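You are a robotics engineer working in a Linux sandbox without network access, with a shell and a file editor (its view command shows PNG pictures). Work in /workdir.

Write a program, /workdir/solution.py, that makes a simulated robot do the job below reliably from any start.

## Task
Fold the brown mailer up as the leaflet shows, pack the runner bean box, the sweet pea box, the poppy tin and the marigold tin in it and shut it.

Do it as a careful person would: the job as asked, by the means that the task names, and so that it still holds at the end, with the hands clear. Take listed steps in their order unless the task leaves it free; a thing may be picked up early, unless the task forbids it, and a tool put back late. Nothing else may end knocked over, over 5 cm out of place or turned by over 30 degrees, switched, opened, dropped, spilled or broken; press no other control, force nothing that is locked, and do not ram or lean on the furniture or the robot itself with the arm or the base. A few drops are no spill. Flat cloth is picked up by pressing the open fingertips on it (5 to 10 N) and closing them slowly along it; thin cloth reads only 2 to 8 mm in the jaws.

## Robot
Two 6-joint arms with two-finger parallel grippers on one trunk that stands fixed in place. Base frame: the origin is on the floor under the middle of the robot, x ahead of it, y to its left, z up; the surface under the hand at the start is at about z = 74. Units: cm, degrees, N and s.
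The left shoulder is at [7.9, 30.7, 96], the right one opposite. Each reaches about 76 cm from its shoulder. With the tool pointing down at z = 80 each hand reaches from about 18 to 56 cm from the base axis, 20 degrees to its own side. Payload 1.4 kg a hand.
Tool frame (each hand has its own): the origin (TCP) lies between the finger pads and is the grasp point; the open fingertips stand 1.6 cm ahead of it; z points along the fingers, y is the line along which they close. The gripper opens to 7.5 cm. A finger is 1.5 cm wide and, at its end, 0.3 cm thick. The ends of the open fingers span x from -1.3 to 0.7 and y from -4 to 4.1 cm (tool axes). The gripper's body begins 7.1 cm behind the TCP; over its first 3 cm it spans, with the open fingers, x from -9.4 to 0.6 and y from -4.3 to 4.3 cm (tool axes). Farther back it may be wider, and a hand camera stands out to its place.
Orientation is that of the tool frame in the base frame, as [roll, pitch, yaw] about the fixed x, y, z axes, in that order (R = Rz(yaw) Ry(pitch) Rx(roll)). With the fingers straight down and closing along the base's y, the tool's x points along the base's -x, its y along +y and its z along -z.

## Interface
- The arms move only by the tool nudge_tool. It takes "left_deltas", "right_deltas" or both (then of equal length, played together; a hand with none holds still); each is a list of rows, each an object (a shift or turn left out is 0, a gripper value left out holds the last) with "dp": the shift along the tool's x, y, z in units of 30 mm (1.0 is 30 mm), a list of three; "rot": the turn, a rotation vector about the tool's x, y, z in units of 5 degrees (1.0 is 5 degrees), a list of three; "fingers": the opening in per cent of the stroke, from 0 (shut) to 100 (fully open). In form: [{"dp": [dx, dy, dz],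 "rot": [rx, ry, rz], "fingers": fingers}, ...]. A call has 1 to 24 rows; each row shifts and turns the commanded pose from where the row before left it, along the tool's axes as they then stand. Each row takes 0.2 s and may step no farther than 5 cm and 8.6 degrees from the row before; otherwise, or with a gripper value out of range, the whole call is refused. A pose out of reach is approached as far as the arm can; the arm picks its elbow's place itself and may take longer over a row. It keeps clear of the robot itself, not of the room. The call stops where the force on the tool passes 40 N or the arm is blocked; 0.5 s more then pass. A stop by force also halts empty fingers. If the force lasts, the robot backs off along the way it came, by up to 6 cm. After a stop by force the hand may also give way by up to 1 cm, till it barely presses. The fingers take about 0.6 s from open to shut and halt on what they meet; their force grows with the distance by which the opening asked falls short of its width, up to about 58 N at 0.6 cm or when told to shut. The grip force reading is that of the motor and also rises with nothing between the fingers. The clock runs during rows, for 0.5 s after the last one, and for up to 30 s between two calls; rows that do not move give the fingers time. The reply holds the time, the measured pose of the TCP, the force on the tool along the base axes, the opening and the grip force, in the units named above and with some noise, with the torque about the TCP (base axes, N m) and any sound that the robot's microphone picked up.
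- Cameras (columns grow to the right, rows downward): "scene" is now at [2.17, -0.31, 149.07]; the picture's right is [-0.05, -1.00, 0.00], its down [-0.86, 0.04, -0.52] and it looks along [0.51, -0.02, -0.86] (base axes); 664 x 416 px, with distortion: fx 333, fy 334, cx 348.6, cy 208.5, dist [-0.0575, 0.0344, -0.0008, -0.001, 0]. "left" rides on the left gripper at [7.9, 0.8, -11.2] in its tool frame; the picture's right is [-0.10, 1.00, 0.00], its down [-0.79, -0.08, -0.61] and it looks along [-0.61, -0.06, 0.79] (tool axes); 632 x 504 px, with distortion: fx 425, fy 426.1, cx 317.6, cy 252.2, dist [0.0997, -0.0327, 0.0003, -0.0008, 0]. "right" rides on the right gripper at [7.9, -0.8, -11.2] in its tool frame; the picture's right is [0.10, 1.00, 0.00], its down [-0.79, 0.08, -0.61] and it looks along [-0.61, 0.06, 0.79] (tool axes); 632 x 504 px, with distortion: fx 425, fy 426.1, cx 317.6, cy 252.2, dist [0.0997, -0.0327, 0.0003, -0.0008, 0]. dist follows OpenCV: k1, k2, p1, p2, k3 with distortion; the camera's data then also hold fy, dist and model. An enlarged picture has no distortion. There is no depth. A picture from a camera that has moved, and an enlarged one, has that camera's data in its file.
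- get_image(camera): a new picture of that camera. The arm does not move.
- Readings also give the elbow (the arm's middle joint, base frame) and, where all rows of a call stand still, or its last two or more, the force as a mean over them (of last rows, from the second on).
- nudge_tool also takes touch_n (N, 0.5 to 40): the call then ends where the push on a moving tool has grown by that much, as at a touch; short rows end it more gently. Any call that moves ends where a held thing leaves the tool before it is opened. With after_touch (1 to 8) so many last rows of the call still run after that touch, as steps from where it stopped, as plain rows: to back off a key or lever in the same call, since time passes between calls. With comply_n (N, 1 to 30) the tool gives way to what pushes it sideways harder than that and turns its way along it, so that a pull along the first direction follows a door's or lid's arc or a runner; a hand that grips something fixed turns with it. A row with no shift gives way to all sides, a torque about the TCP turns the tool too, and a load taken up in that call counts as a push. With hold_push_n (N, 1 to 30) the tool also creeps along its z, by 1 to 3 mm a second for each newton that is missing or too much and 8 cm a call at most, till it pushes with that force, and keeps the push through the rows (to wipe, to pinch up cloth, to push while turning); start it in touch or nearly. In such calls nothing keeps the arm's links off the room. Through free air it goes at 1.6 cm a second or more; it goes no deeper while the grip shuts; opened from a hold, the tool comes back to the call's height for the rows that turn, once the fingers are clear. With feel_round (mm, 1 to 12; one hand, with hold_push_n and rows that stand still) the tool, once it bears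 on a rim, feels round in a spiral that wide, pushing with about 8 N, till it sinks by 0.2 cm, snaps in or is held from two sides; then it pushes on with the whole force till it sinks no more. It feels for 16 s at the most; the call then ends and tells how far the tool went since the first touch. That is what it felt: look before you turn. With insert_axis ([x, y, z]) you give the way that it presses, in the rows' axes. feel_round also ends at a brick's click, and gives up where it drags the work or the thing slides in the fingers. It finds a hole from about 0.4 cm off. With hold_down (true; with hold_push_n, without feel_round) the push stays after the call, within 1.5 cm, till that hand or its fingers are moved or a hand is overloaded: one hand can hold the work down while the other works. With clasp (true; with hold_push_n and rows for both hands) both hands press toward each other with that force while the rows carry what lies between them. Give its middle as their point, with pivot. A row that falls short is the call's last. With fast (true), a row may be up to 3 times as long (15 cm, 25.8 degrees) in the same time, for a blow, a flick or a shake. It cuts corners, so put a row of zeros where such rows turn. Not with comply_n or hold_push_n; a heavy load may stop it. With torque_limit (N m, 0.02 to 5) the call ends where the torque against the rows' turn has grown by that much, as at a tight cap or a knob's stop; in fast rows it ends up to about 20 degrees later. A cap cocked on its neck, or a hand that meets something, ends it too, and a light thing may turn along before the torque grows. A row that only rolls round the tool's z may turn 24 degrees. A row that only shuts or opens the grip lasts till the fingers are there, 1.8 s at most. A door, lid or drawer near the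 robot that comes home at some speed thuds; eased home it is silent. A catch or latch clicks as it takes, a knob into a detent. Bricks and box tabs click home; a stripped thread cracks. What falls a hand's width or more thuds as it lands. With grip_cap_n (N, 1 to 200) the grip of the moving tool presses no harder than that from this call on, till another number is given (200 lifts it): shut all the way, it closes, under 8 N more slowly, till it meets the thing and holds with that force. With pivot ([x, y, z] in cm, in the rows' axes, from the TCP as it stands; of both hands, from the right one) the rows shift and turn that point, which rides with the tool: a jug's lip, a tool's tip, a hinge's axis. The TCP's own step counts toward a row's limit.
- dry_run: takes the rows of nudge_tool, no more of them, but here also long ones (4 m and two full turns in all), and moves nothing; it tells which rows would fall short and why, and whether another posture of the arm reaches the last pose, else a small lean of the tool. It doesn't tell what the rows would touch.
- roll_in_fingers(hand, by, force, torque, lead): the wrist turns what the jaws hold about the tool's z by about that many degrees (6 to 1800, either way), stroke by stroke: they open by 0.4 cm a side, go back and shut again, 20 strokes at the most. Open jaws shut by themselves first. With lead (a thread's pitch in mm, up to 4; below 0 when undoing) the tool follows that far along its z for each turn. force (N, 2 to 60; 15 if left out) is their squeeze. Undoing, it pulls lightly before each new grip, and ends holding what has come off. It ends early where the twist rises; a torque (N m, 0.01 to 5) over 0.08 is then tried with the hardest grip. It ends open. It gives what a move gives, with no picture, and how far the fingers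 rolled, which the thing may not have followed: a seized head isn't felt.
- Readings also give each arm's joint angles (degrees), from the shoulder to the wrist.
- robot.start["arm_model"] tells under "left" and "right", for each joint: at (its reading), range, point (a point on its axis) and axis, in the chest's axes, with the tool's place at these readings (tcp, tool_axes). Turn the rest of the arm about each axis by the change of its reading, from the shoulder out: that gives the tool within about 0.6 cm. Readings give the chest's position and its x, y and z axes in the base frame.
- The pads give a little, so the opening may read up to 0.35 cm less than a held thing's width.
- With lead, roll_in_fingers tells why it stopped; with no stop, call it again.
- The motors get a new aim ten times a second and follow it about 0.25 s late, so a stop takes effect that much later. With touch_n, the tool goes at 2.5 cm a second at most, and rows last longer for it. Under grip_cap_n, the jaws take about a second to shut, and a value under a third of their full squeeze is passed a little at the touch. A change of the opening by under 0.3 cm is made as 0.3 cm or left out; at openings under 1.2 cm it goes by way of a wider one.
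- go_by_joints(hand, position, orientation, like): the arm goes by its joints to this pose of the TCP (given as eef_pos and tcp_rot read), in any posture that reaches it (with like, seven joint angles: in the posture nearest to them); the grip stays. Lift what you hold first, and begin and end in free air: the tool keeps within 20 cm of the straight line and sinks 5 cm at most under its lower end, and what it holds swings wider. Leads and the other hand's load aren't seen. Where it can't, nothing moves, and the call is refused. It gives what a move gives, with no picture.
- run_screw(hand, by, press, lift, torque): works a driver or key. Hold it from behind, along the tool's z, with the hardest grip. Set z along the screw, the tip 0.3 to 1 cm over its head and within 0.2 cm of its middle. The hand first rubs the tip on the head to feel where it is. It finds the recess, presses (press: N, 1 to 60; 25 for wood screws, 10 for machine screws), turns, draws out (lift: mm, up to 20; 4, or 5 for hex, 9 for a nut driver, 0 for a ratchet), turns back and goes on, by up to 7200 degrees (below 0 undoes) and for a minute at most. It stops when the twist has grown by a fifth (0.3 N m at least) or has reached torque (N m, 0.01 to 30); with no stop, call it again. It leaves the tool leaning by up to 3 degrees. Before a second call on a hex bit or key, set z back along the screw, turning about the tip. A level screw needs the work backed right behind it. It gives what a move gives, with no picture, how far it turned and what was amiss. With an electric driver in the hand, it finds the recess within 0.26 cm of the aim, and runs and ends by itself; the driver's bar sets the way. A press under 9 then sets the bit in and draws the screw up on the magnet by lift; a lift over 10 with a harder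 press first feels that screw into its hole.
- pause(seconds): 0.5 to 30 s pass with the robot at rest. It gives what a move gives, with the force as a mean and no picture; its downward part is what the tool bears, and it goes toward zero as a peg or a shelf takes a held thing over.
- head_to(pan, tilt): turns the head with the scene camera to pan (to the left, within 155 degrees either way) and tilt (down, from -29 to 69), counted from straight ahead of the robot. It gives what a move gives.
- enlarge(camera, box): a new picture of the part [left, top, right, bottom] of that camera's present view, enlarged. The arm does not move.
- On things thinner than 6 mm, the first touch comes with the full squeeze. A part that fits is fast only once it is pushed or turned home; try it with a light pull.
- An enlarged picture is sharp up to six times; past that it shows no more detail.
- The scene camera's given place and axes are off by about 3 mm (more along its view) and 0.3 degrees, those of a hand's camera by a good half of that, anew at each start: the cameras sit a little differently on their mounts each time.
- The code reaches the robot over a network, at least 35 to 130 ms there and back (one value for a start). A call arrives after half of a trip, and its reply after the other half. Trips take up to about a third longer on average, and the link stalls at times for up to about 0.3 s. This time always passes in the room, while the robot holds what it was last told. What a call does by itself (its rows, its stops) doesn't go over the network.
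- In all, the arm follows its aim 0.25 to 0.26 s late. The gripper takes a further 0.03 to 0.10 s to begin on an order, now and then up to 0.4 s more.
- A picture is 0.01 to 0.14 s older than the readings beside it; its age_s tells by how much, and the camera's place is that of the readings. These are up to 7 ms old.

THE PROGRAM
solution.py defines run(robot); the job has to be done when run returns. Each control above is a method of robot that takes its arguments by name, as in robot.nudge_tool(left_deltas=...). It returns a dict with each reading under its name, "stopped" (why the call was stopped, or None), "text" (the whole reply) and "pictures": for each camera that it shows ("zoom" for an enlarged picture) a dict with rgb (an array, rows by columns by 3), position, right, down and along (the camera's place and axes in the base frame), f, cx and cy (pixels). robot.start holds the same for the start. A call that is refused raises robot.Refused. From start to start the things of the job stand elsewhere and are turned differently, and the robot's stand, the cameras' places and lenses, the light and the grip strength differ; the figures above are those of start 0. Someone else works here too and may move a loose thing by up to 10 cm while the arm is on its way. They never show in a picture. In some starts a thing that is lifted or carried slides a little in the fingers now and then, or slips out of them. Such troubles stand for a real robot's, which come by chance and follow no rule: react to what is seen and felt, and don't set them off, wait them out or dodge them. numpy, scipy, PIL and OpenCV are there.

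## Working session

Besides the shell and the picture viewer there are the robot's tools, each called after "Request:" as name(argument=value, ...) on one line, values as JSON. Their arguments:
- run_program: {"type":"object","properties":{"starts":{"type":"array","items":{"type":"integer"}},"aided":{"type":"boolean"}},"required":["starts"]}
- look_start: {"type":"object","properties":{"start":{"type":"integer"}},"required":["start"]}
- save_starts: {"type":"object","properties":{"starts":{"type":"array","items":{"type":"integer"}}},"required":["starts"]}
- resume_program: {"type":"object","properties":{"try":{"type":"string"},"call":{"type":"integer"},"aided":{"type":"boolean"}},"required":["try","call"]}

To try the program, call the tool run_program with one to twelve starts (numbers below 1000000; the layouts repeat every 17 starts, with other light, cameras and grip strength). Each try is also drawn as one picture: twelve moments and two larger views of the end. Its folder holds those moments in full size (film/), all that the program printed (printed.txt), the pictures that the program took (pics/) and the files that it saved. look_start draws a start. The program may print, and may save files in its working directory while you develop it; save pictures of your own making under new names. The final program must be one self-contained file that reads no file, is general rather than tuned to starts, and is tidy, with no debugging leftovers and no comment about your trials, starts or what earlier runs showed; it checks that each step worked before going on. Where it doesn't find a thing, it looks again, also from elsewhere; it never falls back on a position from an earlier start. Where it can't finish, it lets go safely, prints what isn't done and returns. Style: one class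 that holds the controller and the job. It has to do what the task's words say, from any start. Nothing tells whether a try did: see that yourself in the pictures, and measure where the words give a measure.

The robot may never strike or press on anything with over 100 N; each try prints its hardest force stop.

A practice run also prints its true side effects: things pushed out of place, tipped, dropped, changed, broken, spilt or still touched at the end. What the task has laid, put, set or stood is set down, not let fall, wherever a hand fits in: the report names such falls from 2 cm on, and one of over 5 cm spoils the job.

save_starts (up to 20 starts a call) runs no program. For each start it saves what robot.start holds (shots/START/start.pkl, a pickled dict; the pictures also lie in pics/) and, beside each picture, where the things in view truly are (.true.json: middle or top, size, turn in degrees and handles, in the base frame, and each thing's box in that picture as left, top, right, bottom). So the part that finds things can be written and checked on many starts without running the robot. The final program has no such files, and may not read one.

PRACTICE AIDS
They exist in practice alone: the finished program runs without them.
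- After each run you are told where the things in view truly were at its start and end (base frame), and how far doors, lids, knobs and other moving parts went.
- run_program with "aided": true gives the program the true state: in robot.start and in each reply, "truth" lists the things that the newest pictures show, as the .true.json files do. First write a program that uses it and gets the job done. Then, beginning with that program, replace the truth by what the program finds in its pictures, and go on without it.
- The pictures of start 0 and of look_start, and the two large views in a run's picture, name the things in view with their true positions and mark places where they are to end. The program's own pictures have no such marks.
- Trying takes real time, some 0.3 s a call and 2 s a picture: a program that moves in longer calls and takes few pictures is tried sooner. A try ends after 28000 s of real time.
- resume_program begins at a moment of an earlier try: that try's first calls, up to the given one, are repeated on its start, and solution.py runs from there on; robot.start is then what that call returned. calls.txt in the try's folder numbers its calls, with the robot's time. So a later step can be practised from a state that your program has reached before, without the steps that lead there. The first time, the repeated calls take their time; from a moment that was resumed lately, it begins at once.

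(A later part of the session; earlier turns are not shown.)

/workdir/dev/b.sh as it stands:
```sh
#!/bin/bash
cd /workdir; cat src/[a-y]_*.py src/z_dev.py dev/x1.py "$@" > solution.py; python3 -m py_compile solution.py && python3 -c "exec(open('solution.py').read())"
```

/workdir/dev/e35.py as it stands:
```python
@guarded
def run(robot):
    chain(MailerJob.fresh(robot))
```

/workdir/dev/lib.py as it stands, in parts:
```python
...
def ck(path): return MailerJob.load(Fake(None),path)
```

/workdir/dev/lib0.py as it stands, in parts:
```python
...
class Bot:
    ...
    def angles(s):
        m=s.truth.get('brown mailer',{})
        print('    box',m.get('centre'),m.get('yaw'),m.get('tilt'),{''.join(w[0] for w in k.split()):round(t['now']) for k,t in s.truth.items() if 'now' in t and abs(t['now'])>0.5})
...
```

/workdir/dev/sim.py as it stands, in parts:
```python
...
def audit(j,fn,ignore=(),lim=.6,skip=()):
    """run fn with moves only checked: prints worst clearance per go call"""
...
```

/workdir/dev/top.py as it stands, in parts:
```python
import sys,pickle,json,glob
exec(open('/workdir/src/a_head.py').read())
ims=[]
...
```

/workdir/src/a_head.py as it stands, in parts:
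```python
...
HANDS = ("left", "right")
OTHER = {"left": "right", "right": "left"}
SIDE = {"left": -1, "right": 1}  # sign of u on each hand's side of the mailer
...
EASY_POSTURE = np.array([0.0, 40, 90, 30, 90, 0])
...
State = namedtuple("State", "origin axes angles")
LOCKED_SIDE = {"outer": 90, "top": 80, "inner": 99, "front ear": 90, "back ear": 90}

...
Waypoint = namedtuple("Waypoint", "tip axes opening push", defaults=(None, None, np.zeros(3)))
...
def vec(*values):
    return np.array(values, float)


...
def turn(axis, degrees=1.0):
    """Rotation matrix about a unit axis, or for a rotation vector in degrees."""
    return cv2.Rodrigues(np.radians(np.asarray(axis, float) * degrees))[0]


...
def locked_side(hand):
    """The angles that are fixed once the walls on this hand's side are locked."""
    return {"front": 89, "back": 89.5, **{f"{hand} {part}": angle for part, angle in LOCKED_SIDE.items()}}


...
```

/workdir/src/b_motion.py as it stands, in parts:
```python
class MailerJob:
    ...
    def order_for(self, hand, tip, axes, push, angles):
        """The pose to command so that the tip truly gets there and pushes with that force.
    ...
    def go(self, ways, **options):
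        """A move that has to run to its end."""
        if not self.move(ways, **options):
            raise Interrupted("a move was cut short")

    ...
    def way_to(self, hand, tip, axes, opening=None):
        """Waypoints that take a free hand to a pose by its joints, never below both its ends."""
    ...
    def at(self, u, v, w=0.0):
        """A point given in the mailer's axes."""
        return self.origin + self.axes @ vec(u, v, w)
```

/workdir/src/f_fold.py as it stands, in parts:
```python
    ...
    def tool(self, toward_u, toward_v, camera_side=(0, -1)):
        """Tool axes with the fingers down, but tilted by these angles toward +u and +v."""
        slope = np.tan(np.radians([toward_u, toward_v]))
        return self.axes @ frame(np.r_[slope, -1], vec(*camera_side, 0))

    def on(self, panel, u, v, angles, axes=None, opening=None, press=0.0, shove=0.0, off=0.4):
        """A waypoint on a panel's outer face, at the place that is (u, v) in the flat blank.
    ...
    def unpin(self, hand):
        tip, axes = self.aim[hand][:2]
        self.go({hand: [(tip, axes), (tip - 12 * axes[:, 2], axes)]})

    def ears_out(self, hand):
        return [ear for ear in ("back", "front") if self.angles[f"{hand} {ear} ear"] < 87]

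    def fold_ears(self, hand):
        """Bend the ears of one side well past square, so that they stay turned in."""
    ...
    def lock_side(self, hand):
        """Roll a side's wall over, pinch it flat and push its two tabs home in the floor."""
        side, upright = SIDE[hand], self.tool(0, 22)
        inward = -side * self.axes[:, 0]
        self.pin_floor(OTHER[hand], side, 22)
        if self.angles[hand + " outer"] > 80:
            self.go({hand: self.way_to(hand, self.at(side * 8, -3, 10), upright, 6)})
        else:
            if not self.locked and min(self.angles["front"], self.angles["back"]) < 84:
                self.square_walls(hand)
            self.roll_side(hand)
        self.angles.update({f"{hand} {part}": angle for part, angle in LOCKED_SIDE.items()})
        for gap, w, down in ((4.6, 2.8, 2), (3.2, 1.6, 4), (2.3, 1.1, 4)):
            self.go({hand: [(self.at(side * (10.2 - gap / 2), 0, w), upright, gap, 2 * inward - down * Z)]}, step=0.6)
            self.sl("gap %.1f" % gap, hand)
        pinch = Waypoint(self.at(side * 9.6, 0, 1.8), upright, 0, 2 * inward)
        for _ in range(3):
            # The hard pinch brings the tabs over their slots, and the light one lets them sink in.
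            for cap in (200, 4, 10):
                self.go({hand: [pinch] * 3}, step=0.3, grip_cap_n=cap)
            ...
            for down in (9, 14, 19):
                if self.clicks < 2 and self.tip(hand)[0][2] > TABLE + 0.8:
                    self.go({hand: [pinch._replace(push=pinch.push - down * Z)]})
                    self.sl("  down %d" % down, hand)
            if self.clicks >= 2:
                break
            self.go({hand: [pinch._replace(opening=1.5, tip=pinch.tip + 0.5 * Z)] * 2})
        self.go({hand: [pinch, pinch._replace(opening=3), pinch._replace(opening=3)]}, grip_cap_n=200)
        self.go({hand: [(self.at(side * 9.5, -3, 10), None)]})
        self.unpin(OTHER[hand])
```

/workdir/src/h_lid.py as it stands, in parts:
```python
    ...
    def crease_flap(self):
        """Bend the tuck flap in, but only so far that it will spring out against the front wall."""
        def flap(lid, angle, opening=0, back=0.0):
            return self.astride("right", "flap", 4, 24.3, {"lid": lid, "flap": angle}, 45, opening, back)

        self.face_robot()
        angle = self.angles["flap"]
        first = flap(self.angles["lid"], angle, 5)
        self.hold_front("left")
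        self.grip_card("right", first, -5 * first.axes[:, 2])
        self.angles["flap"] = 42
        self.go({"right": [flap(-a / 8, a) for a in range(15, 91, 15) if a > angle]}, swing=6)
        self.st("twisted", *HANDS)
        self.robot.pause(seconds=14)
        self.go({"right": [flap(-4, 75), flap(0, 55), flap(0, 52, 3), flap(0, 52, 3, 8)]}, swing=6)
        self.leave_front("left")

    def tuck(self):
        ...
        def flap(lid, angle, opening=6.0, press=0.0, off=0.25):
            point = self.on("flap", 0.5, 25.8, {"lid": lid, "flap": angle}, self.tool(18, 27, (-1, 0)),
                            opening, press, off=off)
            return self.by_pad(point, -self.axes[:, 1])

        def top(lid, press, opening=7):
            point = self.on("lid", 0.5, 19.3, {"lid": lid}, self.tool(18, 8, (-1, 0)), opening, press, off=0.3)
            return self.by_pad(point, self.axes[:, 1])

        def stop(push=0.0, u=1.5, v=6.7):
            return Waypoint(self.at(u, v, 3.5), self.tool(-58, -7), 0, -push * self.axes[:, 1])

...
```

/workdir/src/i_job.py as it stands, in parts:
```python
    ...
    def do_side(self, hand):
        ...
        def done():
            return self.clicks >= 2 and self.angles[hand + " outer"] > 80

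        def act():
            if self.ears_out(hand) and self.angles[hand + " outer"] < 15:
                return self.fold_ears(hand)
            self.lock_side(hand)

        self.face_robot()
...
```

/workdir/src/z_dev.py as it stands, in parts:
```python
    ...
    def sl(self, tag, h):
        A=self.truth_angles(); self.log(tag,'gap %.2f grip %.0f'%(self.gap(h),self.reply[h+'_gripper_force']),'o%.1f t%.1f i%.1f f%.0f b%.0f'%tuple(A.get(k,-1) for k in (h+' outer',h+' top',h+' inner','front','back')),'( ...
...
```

```bash
cd /workdir; cut -c1-190 runs/076_start24/log.txt
```

```text
[740/349] gripped 0.26 {} r(4.7 -5.5 4.3) F(1 0 0) box 0.1 -0.2 0.1/-0
[748/352] gripped 0.21 {llw:3} l(-11.6 5.6 12.1) F(-0 -0 0) box 0.1 -0.2 0.2/-0
[751/353] twisted {llw:114} l(-7.6 3.2 12.2) F(-3 -1 -0) r(4.8 -5.7 4.1) F(-2 2 9) box 0.1 -0.2 0.2/-0
[769/356] wing free {llw:62} l(-14.3 4.7 11.4) F(-0 -4 1) box 0.1 -0.2 0.1/-0
[773/357] wing pinched 1.08 {llw:167} l(-5.6 5.4 11.9) F(-1 -3 1) r(4.8 -5.7 4.1) F(0 0 11) box 0.1 -0.2 0.1/-0
[797/362] LOOK13 40.7 -3.8/-89 front:89 back:90 lw:100 mis 0.000 | err -0.0 0.4/-0 ri:91 rt:88
[804/364] gripped 0.26 {llw:100} l(-4.7 -5.6 4.4) F(-0 -0 1) box 0.0 -0.2 0.1/-1
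[812/367] gripped 0.21 {rlw:3 llw:100} r(11.8 5.7 12.2) F(0 -0 0) box -0.1 -0.2 0.2/0
[815/368] twisted {rlw:115 llw:100} l(-4.9 -5.5 4.2) F(-2 -2 14) r(7.7 3.3 12.2) F(2 1 -1) box -0.1 -0.1 0.2/0
[833/371] wing free {rlw:62 llw:100} r(14.4 4.9 11.5) F(-2 -4 0) box -0.1 -0.1 0.1/0
[837/372] wing pinched 1.08 {rlw:166 llw:100} l(-4.9 -5.5 4.3) F(-2 -2 11) r(5.9 5.5 11.6) F(1 -1 1) box -0.1 -0.1 0.2/0
[862/377] LOOK14 41.0 -3.8/-89 front:89 back:90 lw:101 rw:102 mis 0.000 | err 0.1 0.4/0 ri:91 rt:88
[869/379] gripped 0.26 {llw:100} l(-4.8 -5.6 4.1) F(-0 -1 -0) box -0.1 -0.2 0.2/-0
[878/383] gripped 0.22 {rlw:100 tf:2 llw:100} r(4.1 5.5 18.7) F(-0 0 -0) box -0.1 -0.2 0.1/-0
[882/384] twisted {rlw:100 l:-6 tf:86 llw:100} l(-4.9 -5.6 3.9) F(-0 1 10) r(4.1 6.1 17.1) F(3 -2 4) box -0.1 -0.2 0.1/-0
[908/390] LOOK15 41.2 -3.7/-88 front:89 back:90 flap:50 lw:101 rw:102 mis 0.000 | err 0.1 0.4/-0 ri:91 rt:88
[908/390] CHECKPOINT crease 076_start24 call 390
[915/392] ready {rlw:100 tf:50 llw:100} l(0.7 6.6 20.5) F(4 3 1) r(1.6 6.8 3.0) F(-0 1 -0) box -0.1 -0.4 0.1/0
[916/393] lid 10 62 {rlw:100 l:10 tf:64 llw:100} l(0.7 3.6 19.2) F(3 3 4) r(1.6 6.8 3.0) F(-1 0 -0) box -0.1 -0.4 0.1/0
[917/394] lid 30 72 {rlw:100 l:30 tf:75 llw:100} l(0.6 -0.0 16.4) F(1 1 4) r(1.6 6.8 3.0) F(-1 2 -1) box -0.1 -0.4 0.1/0
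[919/395] lid 44 80 {rlw:100 l:48 tf:76 llw:100} l(0.6 -2.0 13.5) F(-4 -3 2) r(1.6 6.8 3.0) F(-0 2 0) box -0.1 -0.3 0.1/0
[920/396] lid 50 90 {rlw:100 l:54 tf:81 llw:100} l(0.5 -2.9 11.9) F(-1 -4 4) r(1.5 6.8 3.3) F(1 8 -3) box -0.1 -0.2 0.1/-1
[922/397] lid 55 114 {rlw:100 l:52 tf:116 llw:100} l(0.3 -1.0 11.6) F(-1 -7 5) r(1.5 7.2 3.3) F(0 4 -1) box -0.0 0.4 0.1/-4
[923/398] lid 69 112 {rlw:100 l:68 tf:116 llw:100} l(0.2 -1.8 9.1) F(1 -4 2) r(1.5 7.2 3.3) F(1 3 1) box -0.0 0.4 0.2/-4
[924/399] taken {rlw:100 l:78 tf:100 llw:100} l(0.4 -4.9 7.3) F(4 4 0) r(1.7 6.7 3.3) F(-0 -2 0) box 0.0 -0.5 0.1/-4
[927/400] pressed {rlw:100 l:91 tf:88 llw:100} l(-0.0 -5.0 5.3) F(-1 -2 17) box 0.0 -0.5 0.1/-4
[942/405] LOOK16 41.0 -3.7/-92 front:89 back:90 lid:96 flap:82 lw:101 rw:102 mis 0.000 | err -0.0 0.3/0 ri:91 rt:88
[942/405] CHECKPOINT shut 076_start24 call 405
```

```bash
cd /workdir; python3 - <<'EOF'
p='/workdir/src/h_lid.py'; s=open(p).read()
s=s.replace('self.on("flap", 0.5, 25.8','self.on("flap", 1.3, 25.8').replace('self.on("lid", 0.5, 19.3','self.on("lid", 1, 19.3').replace("def stop(push=0.0, u=1.5, v=6.7)","def stop(push=0.0, u=0.9, v=6.7)")
s=s.replace('self.angles["flap"] = 42','self.angles["flap"] = 48')
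open(p,'w').write(s)
p='/workdir/src/f_fold.py'; s=open(p).read()
s=s.replace('''            self.go({hand: self.way_to(hand, self.at(side * 8, -3, 10), upright, 6)})
''','''            self.go({hand: self.way_to(hand, self.at(side * 8, -3, 10), upright, 7)
                     + [(self.at(side * 8, 0, 2.8), upright)]})
''')
s=s.replace('''        self.go({hand: [(self.at(side * 9.5, -3, 10), None)]})
        self.unpin(OTHER[hand])
''','''        self.go({hand: [(self.at(side * 9.5, -3, 10), None)]})
        self.unpin(OTHER[hand])
        if self.clicks >= 2:
            self.press_side(hand)

    def press_side(self, hand):
        """Press a rolled side wall right down, with a fingertip over each of its tabs."""
        side = SIDE[hand]
        top = Waypoint(self.at(side * 9.7, -0.3, 6.1), self.tool(-10 * side, 0, (side, 0)), 4.5)
        self.go({hand: self.way_to(hand, top.tip + 3 * Z, top.axes, 4.5) + [top]})
        for down in (12, 22):
            self.go({hand: [top._replace(push=-down * Z)]})
            self.sl("  pressed %d" % down, hand)
        self.go({hand: [top, (top.tip + 3 * Z, None)]})
''')
open(p,'w').write(s)
p='/workdir/src/i_job.py'; s=open(p).read()
s=s.replace('''            if self.ears_out(hand) and self.angles[hand + " outer"] < 15:
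                return self.fold_ears(hand)
            self.lock_side(hand)
''','''            if self.angles[hand + " outer"] > 80:
                self.press_side(hand)
            if self.angles[hand + " outer"] < 15 and self.ears_out(hand):
                self.fold_ears(hand)
            elif not done():
                self.lock_side(hand)
''')
open(p,'w').write(s)
p='/workdir/src/a_head.py'; s=open(p).read()
s=s.replace('"top": 80, "inner": 99','"top": 86, "inner": 93')
open(p,'w').write(s)
EOF
cat > /tmp/a1.py <<'EOF'
exec(open('/workdir/dev/sim.py').read())
for pose in ((40.3,-2,-90),(44,0,-80),(38,-4,-100)):
  print(pose)
  for h in HANDS:
    j=ck('074_start24/side1'); j.origin=vec(*pose[:2],74); j.axes=turn(Z,pose[2]); j.angles.update(locked_side(h)); j.angles.update(locked_side('right')); j.sl=lambda *a:None
    j.aim[h]=Waypoint(j.at(SIDE[h]*9.5,-3,10),j.tool(0,22),3); j.command[h]=j.order_for(h,*j.aim[h][:2],np.zeros(3),EASY_POSTURE)[0]
    print(' ',h); audit(j,lambda:j.press_side(h),ignore=('outer','top','inner','ear'),lim=1.5)
EOF
python3 /tmp/a1.py | cut -c1-200; dev/b.sh dev/e35.py
```

```text
(40.3, -2, -90)
  left
  > self.go({hand: self.way_to(hand, top.tip + 3  | l finger/flap 0.1@15/16, l body/flap 0.0@15/16, l finger/lid 0.3@16/16, l finger/lw 0.2@16/16, l body/lid 0.5@16/16, l body/lw 0.5@16/16, l wrist/fl
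  right
  > self.go({hand: self.way_to(hand, top.tip + 3  | r finger/flap 1.2@15/16, r finger/lid 1.3@15/16, r finger/rw 1.2@15/16, r wrist/flap 0.5@16/16
(44, 0, -80)
  left
  > self.go({hand: self.way_to(hand, top.tip + 3  | l finger/flap 0.1@14/15, l body/flap 0.1@14/15, l finger/lid 0.3@15/15, l finger/lw 0.3@15/15, l body/lid 0.5@15/15, l body/lw 0.5@15/15, l wrist/fl
  right
  > self.go({hand: self.way_to(hand, top.tip + 3  | r finger/flap 1.1@17/21, r body/flap 1.5@18/21, r finger/lid 1.3@20/21, r finger/rw 1.2@20/21, r wrist/flap 0.5@21/21
  > self.go({hand: [top._replace(push=-down * Z)] | r wrist/flap 0.0@1/4
(38, -4, -100)
  left
  > self.go({hand: self.way_to(hand, top.tip + 3  | l body/flap -0.0@22/23, l finger/flap 0.0@22/23, l finger/lid 0.2@23/23, l finger/lw 0.2@23/23, l body/lid 0.4@23/23, l body/lw 0.5@23/23, l wrist/f
  right
  > self.go({hand: self.way_to(hand, top.tip + 3  | r cam/plate 2.6@1/21, r finger/lid 1.3@20/21, r finger/flap 1.2@20/21, r finger/rw 1.2@20/21, r body/flap 1.5@20/21, r wrist/flap 0.7@21/21
```

```bash
cd /workdir; python3 - <<'EOF'
p='/workdir/src/f_fold.py'; s=open(p).read()
s=s.replace('''Press a rolled side wall right down, with a fingertip over each of its tabs."""''','''Press a rolled side wall right down on its tabs."""''')
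s=s.replace("self.at(side * 9.7, -0.3, 6.1), self.tool(-10 * side, 0, (side, 0)), 4.5)","self.at(side * 9.7, 0, 6.1), self.tool(-8 * side, 15, (side, 0)), 0)")
s=s.replace("top.tip + 3 * Z, top.axes, 4.5)","top.tip + 3 * Z, top.axes, 0)")
open(p,'w').write(s)
EOF
python3 /tmp/a1.py | cut -c1-200; dev/b.sh dev/e35.py; cp -r src bak/src_077
```

```text
(40.3, -2, -90)
  left
  > self.go({hand: self.way_to(hand, top.tip + 3  | l wrist/flap 1.2@16/16
  right
(44, 0, -80)
  left
  right
(38, -4, -100)
  left
  > self.go({hand: self.way_to(hand, top.tip + 3  | l wrist/flap 1.1@16/16
  right
  > self.go({hand: self.way_to(hand, top.tip + 3  | r cam/plate 2.7@1/21
```

```bash
cd /workdir; sed -i 's/self.tool(-8 \* side, 15, (side, 0)), 0)/self.tool(-8 * side, 20, (side, 0)), 0)/' src/f_fold.py; dev/b.sh dev/e35.py; cp -r src/* bak/src_077/
```

```text
(no output)
```

Request:
run_program(starts=[17,20,21,22,23,25], aided=true)

```text
start 17: the program ran to its end; ended at 665 s after 219 calls; force stops 0; side effects: none; picture: runs/077_start17/film.png
truly, at the start (base frame, cm): brown mailer middle [55.4, -15.8, 74.1], turned 89.0 degrees; runner bean box middle [48.2, 15.4, 75.0], turned -145.0 degrees; brown mailer inside top [55.0, -15.8, 74.3], turned 89.0 degrees; sweet pea box middle [37.2, 35.2, 74.9], turned -101.0 degrees; poppy tin middle [38.3, -37.8, 74.8], turned -77.0 degrees; marigold tin middle [47.8, -45.8, 74.8], turned -144.0 degrees; brown mailer tuck flap middle [30.4, -15.3, 74.1], turned to -0.0 degrees (shut 90.0, open 0.0); brown mailer left lid wing middle [38.1, -26.5, 74.1], turned to 0.0 degrees (shut 90.0, open 0.0); brown mailer lid middle [38.5, -15.5, 74.1], turned to -0.0 degrees (shut 90.0, open 0.0); brown mailer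 left back ear middle [46.7, -27.9, 74.1], turned to 0.0 degrees (shut 90.0, open 0.0); brown mailer back wall middle [46.8, -15.6, 74.1], turned to -0.0 degrees (shut 90.0, open 0.0); brown mailer right lid wing middle [38.6, -4.4, 74.1], turned to 0.0 degrees (shut 90.0, open 0.0); brown mailer left outer wall middle [55.1, -28.8, 74.1], turned to -0.0 degrees (shut 90.0, open 0.0); brown mailer right back ear middle [47.3, -3.4, 74.1], turned to 0.0 degrees (shut 90.0, open 0.0); brown mailer left wall top middle [55.1, -32.1, 74.1], turned to 0.0 degrees (shut 90.0, open 0.0); brown mailer left inner wall middle [55.0, -35.2, 74.1], turned to 0.0 degrees (shut 90.0, open 0.0)
truly, at the end (base frame, cm): brown mailer middle [40.6, -2.2, 74.1], turned -89.0 degrees; runner bean box middle [52.0, 49.6, 75.0], turned -156.0 degrees; brown mailer inside top [41.0, -2.2, 74.3], turned -89.0 degrees; sweet pea box middle [40.0, 41.6, 74.9], turned -161.0 degrees; poppy tin middle [36.0, -52.0, 74.8], turned -37.0 degrees; marigold tin middle [47.8, -45.8, 74.8], turned -144.0 degrees; brown mailer right inner wall middle [40.9, -21.6, 74.2], turned to 0.0 degrees (shut 90.0, open 0.0); brown mailer right wall top middle [40.9, -18.4, 74.2], turned to 0.2 degrees (shut 90.0, open 0.0); brown mailer left inner wall middle [40.3, 17.2, 74.2], turned to -0.1 degrees (shut 90.0, open 0.0); brown mailer right front ear middle [36.5, -11.4, 77.6], turned to 103.4 degrees (shut 90.0, open 0.0); brown mailer right outer wall middle [40.8, -15.2, 74.2], turned to 0.1 degrees (shut 90.0, open 0.0); brown mailer left wall top middle [40.3, 14.1, 74.2], turned to -0.1 degrees (shut 90.0, open 0.0); brown mailer right lid wing middle [48.7, -13.1, 85.3], turned to 0.1 degrees (shut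 90.0, open 0.0); brown mailer left front ear middle [33.4, 9.9, 76.6], turned to -11.2 degrees (shut 90.0, open 0.0); brown mailer right back ear middle [47.4, -14.3, 76.8], turned to -7.9 degrees (shut 90.0, open 0.0); brown mailer left outer wall middle [40.4, 10.8, 74.2], turned to 0.2 degrees (shut 90.0, open 0.0)
truly, parts that move: brown mailer tuck flap turns from 90 (shut) to 0 (open) degrees: -0 at the start, -0 to 1.2 on the way, 0.4 at the end; brown mailer left lid wing turns from 90 (shut) to 0 (open) degrees: 0 at the start, 0 to 1.4 on the way, 0.9 at the end; brown mailer lid turns from 90 (shut) to 0 (open) degrees: -0 at the start, -0.5 to 1.6 on the way, 0.6 at the end; brown mailer left back ear turns from 90 (shut) to 0 (open) degrees: 0 at the start, -18.9 to 0.1 on the way, -7.7 at the end; brown mailer back wall turns from 90 (shut) to 0 (open) degrees: -0 at the start, -0 to 144.4 on the way, 78.4 at the end; brown mailer right lid wing turns from 90 (shut) to 0 (open) degrees: 0 at the start, 0 to 0.1 on the way, 0.1 at the end; brown mailer left outer wall turns from 90 (shut) to 0 (open) degrees: -0 at the start, -0.1 to 2.6 on the way, 0.2 at the end; brown mailer right back ear turns from 90 (shut) to 0 (open) degrees: 0 at the start, -10 to 0.1 on the way, -7.9 at the end
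FAILED Unfinished('the card does not stay as it should')

start 20: the program ran to its end; ended at 925 s after 388 calls; force stops 0; side effects: none; picture: runs/077_start20/film.png
truly, at the start (base frame, cm): brown mailer middle [42.8, -4.8, 74.1], turned 15.0 degrees; runner bean box middle [44.5, 31.6, 75.0], turned -125.0 degrees; brown mailer inside top [42.7, -4.4, 74.3], turned 15.0 degrees; sweet pea box middle [24.1, 35.1, 74.9], turned -125.0 degrees; poppy tin middle [36.2, -25.3, 74.8], turned 72.0 degrees; marigold tin middle [29.0, -36.9, 74.8], turned 46.0 degrees; brown mailer left lid wing middle [27.8, 8.9, 74.1], turned to 0.0 degrees (shut 90.0, open 0.0); brown mailer lid middle [38.5, 11.6, 74.1], turned to -0.0 degrees (shut 90.0, open 0.0); brown mailer tuck flap middle [36.5, 19.4, 74.1], turned to -0.0 degrees (shut 90.0, open 0.0); brown mailer left outer wall middle [30.2, -8.1, 74.1], turned to -0.0 degrees (shut 90.0, open 0.0); brown mailer left wall top middle [27.1, -8.9, 74.1], turned to 0.0 degrees (shut 90.0, open 0.0); brown mailer left front ear middle [33.1, -16.0, 74.1], turned to -0.0 degrees (shut 90.0, open 0.0); brown mailer left inner wall middle [24.0, -9.7, 74.1], turned to 0.0 degrees (shut 90.0, open 0.0); brown mailer left back ear middle [28.8, 0.2, 74.1], turned to 0.0 degrees (shut 90.0, open 0.0); brown mailer back wall middle [40.6, 3.5, 74.1], turned to -0.0 degrees (shut 90.0, open 0.0); brown mailer front wall middle [45.0, -13.0, 74.1], turned to 0.0 degrees (shut 90.0, open 0.0)
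truly, at the end (base frame, cm): brown mailer middle [41.9, 0.7, 74.1], turned -93.0 degrees; sweet pea box middle [42.1, -2.2, 75.2], turned 175.0 degrees; brown mailer left wall top middle [42.4, 10.5, 80.0], turned to 83.4 degrees (shut 90.0, open 0.0); brown mailer left outer wall middle [42.4, 10.8, 77.1], turned to 89.6 degrees (shut 90.0, open 0.0); brown mailer right wall top middle [41.4, -9.0, 80.0], turned to 82.3 degrees (shut 90.0, open 0.0); brown mailer left inner wall middle [42.4, 10.1, 77.2], turned to 95.8 degrees (shut 90.0, open 0.0); brown mailer right outer wall middle [41.4, -9.3, 77.1], turned to 89.6 degrees (shut 90.0, open 0.0)
truly, parts that move: brown mailer left lid wing turns from 90 (shut) to 0 (open) degrees: 0 at the start, 0 to 165.5 on the way, 99 at the end; brown mailer lid turns from 90 (shut) to 0 (open) degrees: -0 at the start, -5.9 to 91.2 on the way, 91.2 at the end; brown mailer tuck flap turns from 90 (shut) to 0 (open) degrees: -0 at the start, -0 to 116.4 on the way, 88.4 at the end; brown mailer left outer wall turns from 90 (shut) to 0 (open) degrees: -0 at the start, -0 to 90.6 on the way, 89.6 at the end; brown mailer left wall top turns from 90 (shut) to 0 (open) degrees: 0 at the start, 0 to 99 on the way, 83.4 at the end; brown mailer left front ear turns from 90 (shut) to 0 (open) degrees: -0 at the start, -22.2 to 170.2 on the way, 89.5 at the end; brown mailer left inner wall turns from 90 (shut) to 0 (open) degrees: 0 at the start, 0 to 108.9 on the way, 95.8 at the end; brown mailer left back ear turns from 90 (shut) to 0 (open) degrees: 0 at the start, -15 to 157.9 on the way, 89.5 at the end

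start 21: the program ran to its end; ended at 917 s after 381 calls; force stops 0; side effects: none; picture: runs/077_start21/film.png
truly, at the start (base frame, cm): brown mailer middle [41.8, 10.0, 74.1], turned -134.0 degrees; runner bean box middle [48.0, 46.3, 75.0], turned -160.0 degrees; brown mailer inside top [42.1, 9.7, 74.3], turned -134.0 degrees; sweet pea box middle [28.2, 48.2, 74.9], turned -8.0 degrees; poppy tin middle [57.1, -27.7, 74.8], turned -115.0 degrees; marigold tin middle [37.2, -20.2, 74.8], turned -13.0 degrees; brown mailer right inner wall middle [28.4, -4.0, 74.1], turned to 0.0 degrees (shut 90.0, open 0.0); brown mailer right wall top middle [30.6, -1.7, 74.1], turned to 0.0 degrees (shut 90.0, open 0.0); brown mailer right outer wall middle [32.8, 0.6, 74.1], turned to -0.0 degrees (shut 90.0, open 0.0); brown mailer left front ear middle [44.2, 24.6, 74.1], turned to -0.0 degrees (shut 90.0, open 0.0); brown mailer right front ear middle [27.3, 7.0, 74.1], turned to -0.0 degrees (shut 90.0, open 0.0); brown mailer right back ear middle [39.4, -4.7, 74.1], turned to 0.0 degrees (shut 90.0, open 0.0); brown mailer front wall middle [35.7, 15.9, 74.1], turned to 0.0 degrees (shut 90.0, open 0.0); brown mailer left outer wall middle [50.8, 19.3, 74.1], turned to -0.0 degrees (shut 90.0, open 0.0); brown mailer left wall top middle [53.1, 21.7, 74.1], turned to 0.0 degrees (shut 90.0, open 0.0); brown mailer left inner wall middle [55.3, 24.0, 74.1], turned to 0.0 degrees (shut 90.0, open 0.0)
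truly, at the end (base frame, cm): sweet pea box middle [42.5, 0.6, 75.2], turned 5.0 degrees; brown mailer left wall top middle [41.2, 13.2, 80.0], turned to 81.7 degrees (shut 90.0, open 0.0); brown mailer left outer wall middle [41.2, 13.5, 77.1], turned to 89.6 degrees (shut 90.0, open 0.0); brown mailer left inner wall middle [41.2, 12.8, 77.2], turned to 97.5 degrees (shut 90.0, open 0.0); brown mailer left lid wing middle [41.3, 12.0, 77.6], turned to 98.8 degrees (shut 90.0, open 0.0)
truly, parts that move: brown mailer right inner wall turns from 90 (shut) to 0 (open) degrees: 0 at the start, -1.4 to 111 on the way, 95.1 at the end; brown mailer right wall top turns from 90 (shut) to 0 (open) degrees: 0 at the start, -2.8 to 98.7 on the way, 84.1 at the end; brown mailer right outer wall turns from 90 (shut) to 0 (open) degrees: -0 at the start, -0 to 90.6 on the way, 89.5 at the end; brown mailer left front ear turns from 90 (shut) to 0 (open) degrees: -0 at the start, -12.6 to 165.2 on the way, 89.5 at the end; brown mailer right front ear turns from 90 (shut) to 0 (open) degrees: -0 at the start, -14.7 to 157.3 on the way, 89.5 at the end; brown mailer right back ear turns from 90 (shut) to 0 (open) degrees: 0 at the start, -19.5 to 157.2 on the way, 89.5 at the end; brown mailer front wall turns from 90 (shut) to 0 (open) degrees: 0 at the start, -0.1 to 143.3 on the way, 89.4 at the end; brown mailer left outer wall turns from 90 (shut) to 0 (open) degrees: -0 at the start, -0 to 90.6 on the way, 89.6 at the end

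start 22: the program ran to its end; ended at 919 s after 382 calls; force stops 0; side effects: none; picture: runs/077_start22/film.png
truly, at the start (base frame, cm): brown mailer middle [44.4, 10.1, 74.1], turned -32.0 degrees; runner bean box middle [50.3, 44.9, 75.0], turned 175.0 degrees; brown mailer inside top [44.6, 10.5, 74.3], turned -32.0 degrees; sweet pea box middle [34.1, 42.3, 74.9], turned -149.0 degrees; poppy tin middle [52.3, -28.1, 74.8], turned 91.0 degrees; marigold tin middle [51.0, -16.0, 74.8], turned 45.0 degrees; brown mailer front wall middle [39.9, 3.0, 74.1], turned to 0.0 degrees (shut 90.0, open 0.0); brown mailer left inner wall middle [28.1, 20.6, 74.1], turned to 0.0 degrees (shut 90.0, open 0.0); brown mailer left wall top middle [30.7, 18.9, 74.1], turned to 0.0 degrees (shut 90.0, open 0.0); brown mailer left back ear middle [38.6, 23.8, 74.1], turned to 0.0 degrees (shut 90.0, open 0.0); brown mailer left outer wall middle [33.5, 17.1, 74.1], turned to -0.0 degrees (shut 90.0, open 0.0); brown mailer right front ear middle [50.2, -3.5, 74.1], turned to -0.0 degrees (shut 90.0, open 0.0); brown mailer left front ear middle [29.6, 9.6, 74.1], turned to -0.0 degrees (shut 90.0, open 0.0); brown mailer left lid wing middle [44.2, 30.5, 74.1], turned to 0.0 degrees (shut 90.0, open 0.0); brown mailer back wall middle [49.0, 17.4, 74.1], turned to -0.0 degrees (shut 90.0, open 0.0); brown mailer right outer wall middle [55.4, 3.2, 74.1], turned to -0.0 degrees (shut 90.0, open 0.0)
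truly, at the end (base frame, cm): sweet pea box middle [41.6, 0.6, 75.2], turned -176.0 degrees; brown mailer left wall top middle [40.4, 13.3, 80.0], turned to 83.2 degrees (shut 90.0, open 0.0); brown mailer left outer wall middle [40.4, 13.6, 77.1], turned to 89.6 degrees (shut 90.0, open 0.0); brown mailer left inner wall middle [40.5, 12.9, 77.2], turned to 96.0 degrees (shut 90.0, open 0.0)
truly, parts that move: brown mailer front wall turns from 90 (shut) to 0 (open) degrees: 0 at the start, 0 to 142.3 on the way, 89.2 at the end; brown mailer left inner wall turns from 90 (shut) to 0 (open) degrees: 0 at the start, 0 to 107.7 on the way, 96 at the end; brown mailer left wall top turns from 90 (shut) to 0 (open) degrees: 0 at the start, 0 to 98.9 on the way, 83.2 at the end; brown mailer left back ear turns from 90 (shut) to 0 (open) degrees: 0 at the start, -20.4 to 161.3 on the way, 89.5 at the end; brown mailer left outer wall turns from 90 (shut) to 0 (open) degrees: -0 at the start, -0 to 90.6 on the way, 89.6 at the end; brown mailer right front ear turns from 90 (shut) to 0 (open) degrees: -0 at the start, -9.2 to 158.4 on the way, 89.5 at the end; brown mailer left front ear turns from 90 (shut) to 0 (open) degrees: -0 at the start, -12.5 to 165.9 on the way, 89.5 at the end; brown mailer left lid wing turns from 90 (shut) to 0 (open) degrees: 0 at the start, -0.3 to 165.8 on the way, 99.3 at the end

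start 23: the program ran to its end; ended at 978 s after 401 calls; force stops 1, the hardest at 40 N; side effects: none; picture: runs/077_start23/film.png
truly, at the start (base frame, cm): brown mailer middle [46.3, -3.5, 74.1], turned -104.0 degrees; runner bean box middle [61.3, 25.4, 75.0], turned -72.0 degrees; brown mailer inside top [46.7, -3.6, 74.3], turned -104.0 degrees; sweet pea box middle [38.4, 27.0, 74.9], turned -17.0 degrees; poppy tin middle [58.5, -40.3, 74.8], turned -125.0 degrees; marigold tin middle [50.7, -28.8, 74.8], turned -82.0 degrees; brown mailer left front ear middle [41.1, 10.4, 74.1], turned to -0.0 degrees (shut 90.0, open 0.0); brown mailer front wall middle [38.1, -1.4, 74.1], turned to 0.0 degrees (shut 90.0, open 0.0); brown mailer left outer wall middle [49.5, 9.1, 74.1], turned to -0.0 degrees (shut 90.0, open 0.0); brown mailer right front ear middle [35.2, -13.3, 74.1], turned to -0.0 degrees (shut 90.0, open 0.0); brown mailer left wall top middle [50.3, 12.3, 74.1], turned to 0.0 degrees (shut 90.0, open 0.0); brown mailer left inner wall middle [51.1, 15.4, 74.1], turned to 0.0 degrees (shut 90.0, open 0.0); brown mailer right outer wall middle [43.2, -16.1, 74.1], turned to -0.0 degrees (shut 90.0, open 0.0); brown mailer right inner wall middle [41.6, -22.3, 74.1], turned to 0.0 degrees (shut 90.0, open 0.0); brown mailer left back ear middle [57.5, 6.3, 74.1], turned to 0.0 degrees (shut 90.0, open 0.0); brown mailer back wall middle [54.6, -5.6, 74.1], turned to -0.0 degrees (shut 90.0, open 0.0)
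truly, at the end (base frame, cm): sweet pea box middle [40.8, -2.2, 75.2], turned -8.0 degrees; brown mailer left wall top middle [42.0, 10.9, 80.0], turned to 82.6 degrees (shut 90.0, open 0.0); brown mailer right wall top middle [39.4, -8.5, 80.0], turned to 81.9 degrees (shut 90.0, open 0.0); brown mailer left outer wall middle [42.0, 11.2, 77.1], turned to 89.6 degrees (shut 90.0, open 0.0); brown mailer left inner wall middle [41.9, 10.5, 77.2], turned to 96.6 degrees (shut 90.0, open 0.0); brown mailer right outer wall middle [39.3, -8.8, 77.1], turned to 89.6 degrees (shut 90.0, open 0.0); brown mailer right inner wall middle [39.4, -8.1, 77.2], turned to 97.3 degrees (shut 90.0, open 0.0)
truly, parts that move: brown mailer left front ear turns from 90 (shut) to 0 (open) degrees: -0 at the start, -12.5 to 167.2 on the way, 89.5 at the end; brown mailer front wall turns from 90 (shut) to 0 (open) degrees: 0 at the start, 0 to 143.1 on the way, 89.4 at the end; brown mailer left outer wall turns from 90 (shut) to 0 (open) degrees: -0 at the start, -0.1 to 90.6 on the way, 89.6 at the end; brown mailer right front ear turns from 90 (shut) to 0 (open) degrees: -0 at the start, -14.1 to 162.2 on the way, 89.5 at the end; brown mailer left wall top turns from 90 (shut) to 0 (open) degrees: 0 at the start, 0 to 99.2 on the way, 82.6 at the end; brown mailer left inner wall turns from 90 (shut) to 0 (open) degrees: 0 at the start, 0 to 109.5 on the way, 96.6 at the end; brown mailer right outer wall turns from 90 (shut) to 0 (open) degrees: -0 at the start, -0 to 90.7 on the way, 89.6 at the end; brown mailer right inner wall turns from 90 (shut) to 0 (open) degrees: 0 at the start, 0 to 111.9 on the way, 97.3 at the end
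Looking again: a move was cut short.

start 25: the program ran to its end; ended at 874 s after 345 calls; force stops 0; side effects: none; picture: runs/077_start25/film.png
truly, at the start (base frame, cm): brown mailer middle [39.4, -6.9, 74.1], turned -82.0 degrees; runner bean box middle [50.6, 17.7, 75.0], turned -42.0 degrees; brown mailer inside top [39.8, -6.8, 74.3], turned -82.0 degrees; sweet pea box middle [30.8, 37.5, 74.9], turned 104.0 degrees; poppy tin middle [44.0, -43.9, 74.8], turned 118.0 degrees; marigold tin middle [60.8, -43.6, 74.8], turned -31.0 degrees; brown mailer right wall top middle [41.6, -22.9, 74.1], turned to 0.0 degrees (shut 90.0, open 0.0); brown mailer right front ear middle [32.7, -20.1, 74.1], turned to -0.0 degrees (shut 90.0, open 0.0); brown mailer right outer wall middle [41.2, -19.7, 74.1], turned to -0.0 degrees (shut 90.0, open 0.0); brown mailer right inner wall middle [42.0, -26.1, 74.1], turned to 0.0 degrees (shut 90.0, open 0.0); brown mailer left front ear middle [29.4, 4.1, 74.1], turned to -0.0 degrees (shut 90.0, open 0.0); brown mailer right back ear middle [49.4, -17.8, 74.1], turned to 0.0 degrees (shut 90.0, open 0.0); brown mailer front wall middle [31.0, -8.0, 74.1], turned to 0.0 degrees (shut 90.0, open 0.0); brown mailer left wall top middle [37.2, 9.2, 74.1], turned to 0.0 degrees (shut 90.0, open 0.0); brown mailer left inner wall middle [36.8, 12.4, 74.1], turned to 0.0 degrees (shut 90.0, open 0.0); brown mailer left outer wall middle [37.7, 6.0, 74.1], turned to -0.0 degrees (shut 90.0, open 0.0)
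truly, at the end (base frame, cm): sweet pea box middle [41.4, -4.6, 75.2], turned 1.0 degrees; brown mailer right wall top middle [41.2, -11.3, 80.0], turned to 82.5 degrees (shut 90.0, open 0.0); brown mailer right outer wall middle [41.2, -11.6, 77.1], turned to 89.6 degrees (shut 90.0, open 0.0); brown mailer right inner wall middle [41.2, -10.9, 77.2], turned to 96.8 degrees (shut 90.0, open 0.0); brown mailer left wall top middle [40.6, 8.3, 80.0], turned to 82.4 degrees (shut 90.0, open 0.0); drain plate middle [39.0, 81.5, 74.9], turned -90.0 degrees; brown mailer left outer wall middle [40.6, 8.6, 77.1], turned to 89.6 degrees (shut 90.0, open 0.0)
truly, parts that move: brown mailer right wall top turns from 90 (shut) to 0 (open) degrees: 0 at the start, -3.2 to 98.3 on the way, 82.5 at the end; brown mailer right front ear turns from 90 (shut) to 0 (open) degrees: -0 at the start, -24.2 to 160.9 on the way, 89.5 at the end; brown mailer right outer wall turns from 90 (shut) to 0 (open) degrees: -0 at the start, -0.1 to 90.6 on the way, 89.6 at the end; brown mailer right inner wall turns from 90 (shut) to 0 (open) degrees: 0 at the start, -1.5 to 109 on the way, 96.8 at the end; brown mailer left front ear turns from 90 (shut) to 0 (open) degrees: -0 at the start, -21.3 to 169.5 on the way, 89.5 at the end; brown mailer right back ear turns from 90 (shut) to 0 (open) degrees: 0 at the start, -18 to 158.5 on the way, 89.5 at the end; brown mailer front wall turns from 90 (shut) to 0 (open) degrees: 0 at the start, 0 to 146.6 on the way, 89.2 at the end; brown mailer left wall top turns from 90 (shut) to 0 (open) degrees: 0 at the start, -0.1 to 99.2 on the way, 82.4 at the end
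```

```bash
cd /workdir; echo "=== 17"; sed -n '/CHECKPOINT walls/,$p' runs/077_start17/log.txt | cut -c1-220 | head -24; echo "=== 23"; grep -n -B3 -A3 "INTERRUPTED" runs/077_start23/log.txt | cut -c1-240; grep -A22 "^call" runs/077_start23/stops.txt | grep -B22 -A2 "passed its limit" | cut -c1-260
```

```text
=== 17
[398/161] CHECKPOINT walls 077_start17 call 161
[414/166] right back ear {bw:79 rbe:-8 rfe:-11 fw:72 lfe:-11} r(5.8 5.6 4.0) F(-1 3 -1) box 0.1 0.6 0.1/0
[441/171] right front ear {lbe:-8 bw:79 rbe:-8 rfe:172 fw:67 lfe:-11} r(6.6 -4.9 3.4) F(0 -0 1) box 0.1 0.6 0.1/0
[465/176] LOOK6 39.7 -1.5/-90 front:65 back:76 lid:8 lfe:-9 lw:6 rbe:-6 mis 0.000 | err -0.1 -0.5/0 rfe:103
[480/180] right back ear {bw:79 rbe:-8 rfe:103 fw:71 lfe:-11} r(5.8 5.6 4.0) F(0 -3 1) box 0.1 0.5 0.1/0
[507/185] right front ear {lbe:-8 bw:79 rbe:-8 rfe:172 fw:71 lfe:-11} r(6.5 -4.7 3.2) F(0 0 1) box 0.2 0.6 0.1/0
[531/190] LOOK7 40.0 -1.8/-90 front:65 back:76 lfe:-6 lw:6 rbe:-6 mis 0.000 | err -0.2 -0.4/0 rfe:103 lfe:-11
[546/194] right back ear {bw:79 rbe:-8 rfe:103 fw:71 lfe:-11} r(5.8 5.5 4.1) F(1 -2 1) box 0.1 0.4 0.1/1
[573/199] right front ear {lbe:-8 bw:79 rbe:-8 rfe:172 fw:71 lfe:-11} r(6.5 -4.8 3.3) F(0 -1 0) box 0.2 0.4 0.1/1
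[597/204] LOOK8 40.1 -1.8/-90 front:68 back:77 lfe:-10 lw:7 rbe:-7 mis 0.000 | err -0.2 -0.4/-1 rfe:103
[613/208] right back ear {bw:78 rbe:-8 rfe:103 fw:71 lfe:-11} r(5.9 5.6 4.1) F(2 -2 2) box 0.2 0.4 0.1/1
[640/213] right front ear {lbe:-8 bw:78 rbe:-8 rfe:172 fw:71 lfe:-11} r(6.4 -4.7 3.3) F(1 2 0) box 0.2 0.4 0.1/1
[664/218] LOOK9 40.3 -2.1/-89 front:65 back:77 lfe:-6 lbe:-5 rbe:-6 mis 0.000 | err -0.1 -0.3/-0 rfe:103 lfe:-11
Traceback (most recent call last):
  File "solution.py", line 1934, in run
    try: f(robot)
         ~^^^^^^^
  File "solution.py", line 1945, in run
    chain(MailerJob.fresh(robot))
    ~~~~~^^^^^^^^^^^^^^^^^^^^^^^^
  File "solution.py", line 1942, in chain
    S[n](); j.save(n)
    ~~~~^^
  File "solution.py", line 1799, in do_ears
=== 23
62-[544/225] gap 3.2 gap 3.24 grip 2 o90.4 t99.2 i54.4 f88 b88 (-8.5 -0.4 1.5) Fz 4 
63-[544/226] gap 2.3 gap 2.34 grip 19 o90.4 t85.9 i77.1 f88 b88 (-8.9 -0.4 1.5) Fz 7 
64-[545/227] !! ['stopped in row 2 (right hand): the force on the tool passed its limit at 40 N (the readings are from after the']
65:[545/227] INTERRUPTED a move was cut short
66-[555/232] LOOK7 40.7 -1.6/-90 front:89 back:90 lfe:80 lbe:82 lo:90 lt:116 li:80 mis 0.000 | err 0.3 -0.1/0 lfe:90 lt:70
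67-[563/234]   pressed 12 gap 0.00 grip 46 o89.8 t69.9 i108.6 f87 b87 (-9.8 -0.1 6.0) Fz 17 
68-[564/235]   pressed 22 gap 0.00 grip 46 o89.8 t70.1 i108.4 f87 b87 (-10.1 -0.6 5.5) Fz 23 
```

```bash
cd /workdir; for s in 20 21 22 23 25; do echo "== $s"; grep -E "pressed [0-9]|wing pinched|lid (44|50|55|69)|taken|LOOK" runs/077_start$s/log.txt | tail -16 | grep -v LOOK | sed -E 's/(rlw|llw):(9[6-9]|10[0-2]) ?//g' | cut -c1-150; done
```

```text
== 20
[755/339] wing pinched 1.13 {llw:166} l(-5.8 5.6 11.5) F(-1 -5 0) r(4.8 -5.5 4.3) F(2 -1 14) box 0.1 0.3 0.2/-0
[821/355] wing pinched 1.39 {l:-2 rlw:161} l(-5.0 -5.6 4.0) F(-0 0 11) r(5.9 5.7 11.7) F(2 -5 2) box 0.0 0.4 0.1/0
[901/377] lid 44 80 {l:47 tf:80 } l(0.9 -2.2 13.4) F(-1 -1 4) r(1.0 6.6 2.9) F(0 2 -1) box 0.0 -0.1 0.1/-0
[902/378] lid 50 90 {l:54 tf:88 } l(0.7 -3.0 11.7) F(-1 -3 4) r(1.0 6.7 3.4) F(-1 2 0) box -0.0 0.2 0.1/-0
[904/379] lid 55 114 {l:54 tf:116 } l(1.0 -1.2 11.3) F(-2 -8 6) r(0.7 7.2 3.7) F(-0 7 1) box 0.3 0.8 0.1/1
[905/380] lid 69 112 {l:68 tf:116 } l(1.1 -1.8 9.0) F(1 -6 4) r(0.8 7.2 3.7) F(-0 6 -1) box 0.3 0.8 0.1/1
[907/381] taken {l:77 tf:100 } l(1.1 -5.0 7.3) F(2 2 2) r(1.0 6.8 3.4) F(-1 7 -2) box 0.2 0.0 0.1/-0
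== 21
[745/329] wing pinched 1.11 {llw:165} l(-5.7 5.5 11.5) F(-2 1 1) r(5.0 -5.7 4.4) F(2 -1 11) box -0.0 0.3 0.1/0
[812/346] wing pinched 1.11 {rlw:165} l(-5.0 -5.5 4.3) F(-2 -1 11) r(5.9 5.4 11.8) F(2 -1 1) box -0.2 0.3 0.2/0
[894/370] lid 44 80 {l:47 tf:78} l(1.0 -2.1 13.5) F(2 -1 4) r(0.9 6.6 3.3) F(-1 2 -1) box -0.1 0.1 0.1/-0
[895/371] lid 50 90 {l:53 tf:85} l(1.0 -2.9 11.9) F(0 -2 4) r(0.8 6.6 3.4) F(1 -5 2) box -0.0 0.4 0.1/-0
[896/372] lid 55 114 {l:49 tf:116} l(1.3 -0.9 12.0) F(-1 -7 5) r(0.6 7.1 3.6) F(-1 6 -0) box 0.2 0.8 0.2/2
[897/373] lid 69 112 {l:66 tf:116} l(1.5 -1.8 9.2) F(-0 -6 4) r(0.6 7.1 3.6) F(-1 6 0) box 0.3 0.8 0.2/2
[899/374] taken {l:76 tf:100} l(1.2 -5.0 7.4) F(1 2 2) r(1.0 6.6 3.2) F(-0 6 -1) box 0.1 -0.2 0.1/1
== 22
[749/332] wing pinched 1.11 {llw:166} l(-5.8 5.5 11.6) F(-1 -3 0) r(4.9 -5.7 4.1) F(-1 1 10) box 0.4 0.3 0.1/-0
[813/348] wing pinched 1.07 {rlw:166} l(-4.7 -5.7 4.1) F(-1 0 11) r(5.9 5.6 11.6) F(1 -2 1) box 0.2 0.3 0.2/0
[895/371] lid 44 80 {l:47 tf:78 } l(1.2 -2.3 13.5) F(3 0 4) r(1.1 6.7 3.1) F(-0 -0 -0) box 0.3 -0.1 0.1/-1
[897/372] lid 50 90 {l:52 tf:87 } l(1.1 -3.1 11.9) F(0 -3 4) r(0.9 6.5 3.2) F(-1 3 -1) box 0.4 0.0 0.1/-1
[898/373] lid 55 114 {l:55 tf:116 } l(1.1 -1.5 11.5) F(-2 -9 6) r(0.8 6.7 3.3) F(-1 5 -1) box 0.4 0.0 0.4/-1 tilt 3
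[899/374] lid 69 112 {l:68 tf:116 } l(1.4 -2.2 8.9) F(-1 -7 4) r(0.9 6.9 3.3) F(-1 4 -0) box 0.6 0.4 0.1/0
[901/375] taken {l:75 tf:101 } l(1.4 -5.1 7.5) F(3 4 1) r(1.1 6.6 3.2) F(1 -6 1) box 0.5 -0.2 0.1/0
== 23
[777/341] wing pinched 1.05 {llw:166 l:-2} l(-5.9 5.7 11.6) F(-1 -1 0) r(4.8 -5.6 4.1) F(0 -0 11) box -0.1 0.2 0.1/-1
[841/356] wing pinched 1.09 {rlw:165} l(-4.8 -5.5 3.9) F(-1 0 10) r(5.9 5.6 11.6) F(1 -1 0) box -0.3 0.4 0.2/1
[924/379] lid 44 80 {l:49 tf:78} l(0.9 -2.1 13.1) F(1 -1 4) r(1.0 6.6 3.1) F(-0 1 -1) box -0.2 -0.0 0.1/-1
[925/380] lid 50 90 {l:56 tf:84} l(0.8 -3.0 11.4) F(0 -3 5) r(0.9 6.7 3.4) F(-1 5 -1) box -0.2 0.2 0.1/-1
[927/381] lid 55 114 {l:50 tf:122} l(1.0 -1.0 11.4) F(-2 -6 4) r(0.9 6.9 3.4) F(0 3 0) box 0.0 0.5 0.1/0
[928/382] lid 69 112 {l:34 tf:134} l(1.6 0.6 10.6) F(1 -2 2) r(0.9 6.7 3.4) F(0 2 -0) box 0.1 0.3 0.1/1
[930/383] taken {l:68 tf:84} l(1.5 -4.5 7.6) F(3 5 2) r(0.9 6.7 3.7) F(-1 6 -2) box -0.1 -1.3 0.1/1
[955/391] lid 50 90 {l:58 tf:89} l(1.1 -3.1 11.1) F(1 -1 2) r(0.7 6.5 3.3) F(-0 4 -2) box -0.3 -0.0 0.1/0
[957/392] lid 55 114 {l:57 tf:129} l(1.1 -0.9 11.2) F(-0 -6 2) r(0.7 6.7 3.4) F(-0 4 -1) box -0.3 -0.0 0.5/0 tilt 4
[958/393] lid 69 112 {l:54 tf:140} l(1.3 -0.2 9.8) F(2 -2 2) r(0.7 6.6 3.4) F(0 3 0) box -0.3 -0.0 0.4/0 tilt 2
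[960/394] taken {l:81 tf:97} l(0.6 -5.7 6.8) F(1 3 0) r(1.0 6.5 3.2) F(0 -0 -0) box -0.7 -1.5 0.1/-1
== 25
[700/295] wing pinched 1.16 {llw:166} l(-5.5 5.3 11.8) F(-1 -2 2) r(4.9 -5.7 4.0) F(-0 -0 10) box 0.1 0.3 0.1/-0
[766/311] wing pinched 1.12 {rlw:166} l(-4.7 -5.8 4.4) F(-2 -1 11) r(5.8 5.4 11.7) F(1 -2 1) box 0.0 0.3 0.1/0
[849/334] lid 44 80 {l:44 tf:79 } l(1.4 -2.2 13.7) F(2 -1 3) r(0.9 6.6 3.1) F(-0 3 0) box 0.0 0.2 0.1/-1
[850/335] lid 50 90 {l:49 tf:87 } l(1.3 -2.8 12.2) F(1 -3 5) r(0.8 6.6 3.1) F(-0 3 -0) box -0.1 0.2 0.1/-1
[852/336] lid 55 114 {l:44 tf:116 } l(1.4 -0.8 12.4) F(-1 -8 6) r(0.8 6.8 3.3) F(0 5 -1) box 0.1 0.5 0.2/1
[853/337] lid 69 112 {l:60 tf:116 } l(1.6 -1.7 9.9) F(-0 -7 5) r(0.8 6.9 3.3) F(-1 5 -1) box 0.2 0.6 0.1/1
[855/338] taken {l:75 tf:100 } l(1.6 -5.3 7.5) F(3 3 1) r(1.1 6.8 3.4) F(-1 5 -2) box 0.1 -0.1 0.1/1
```

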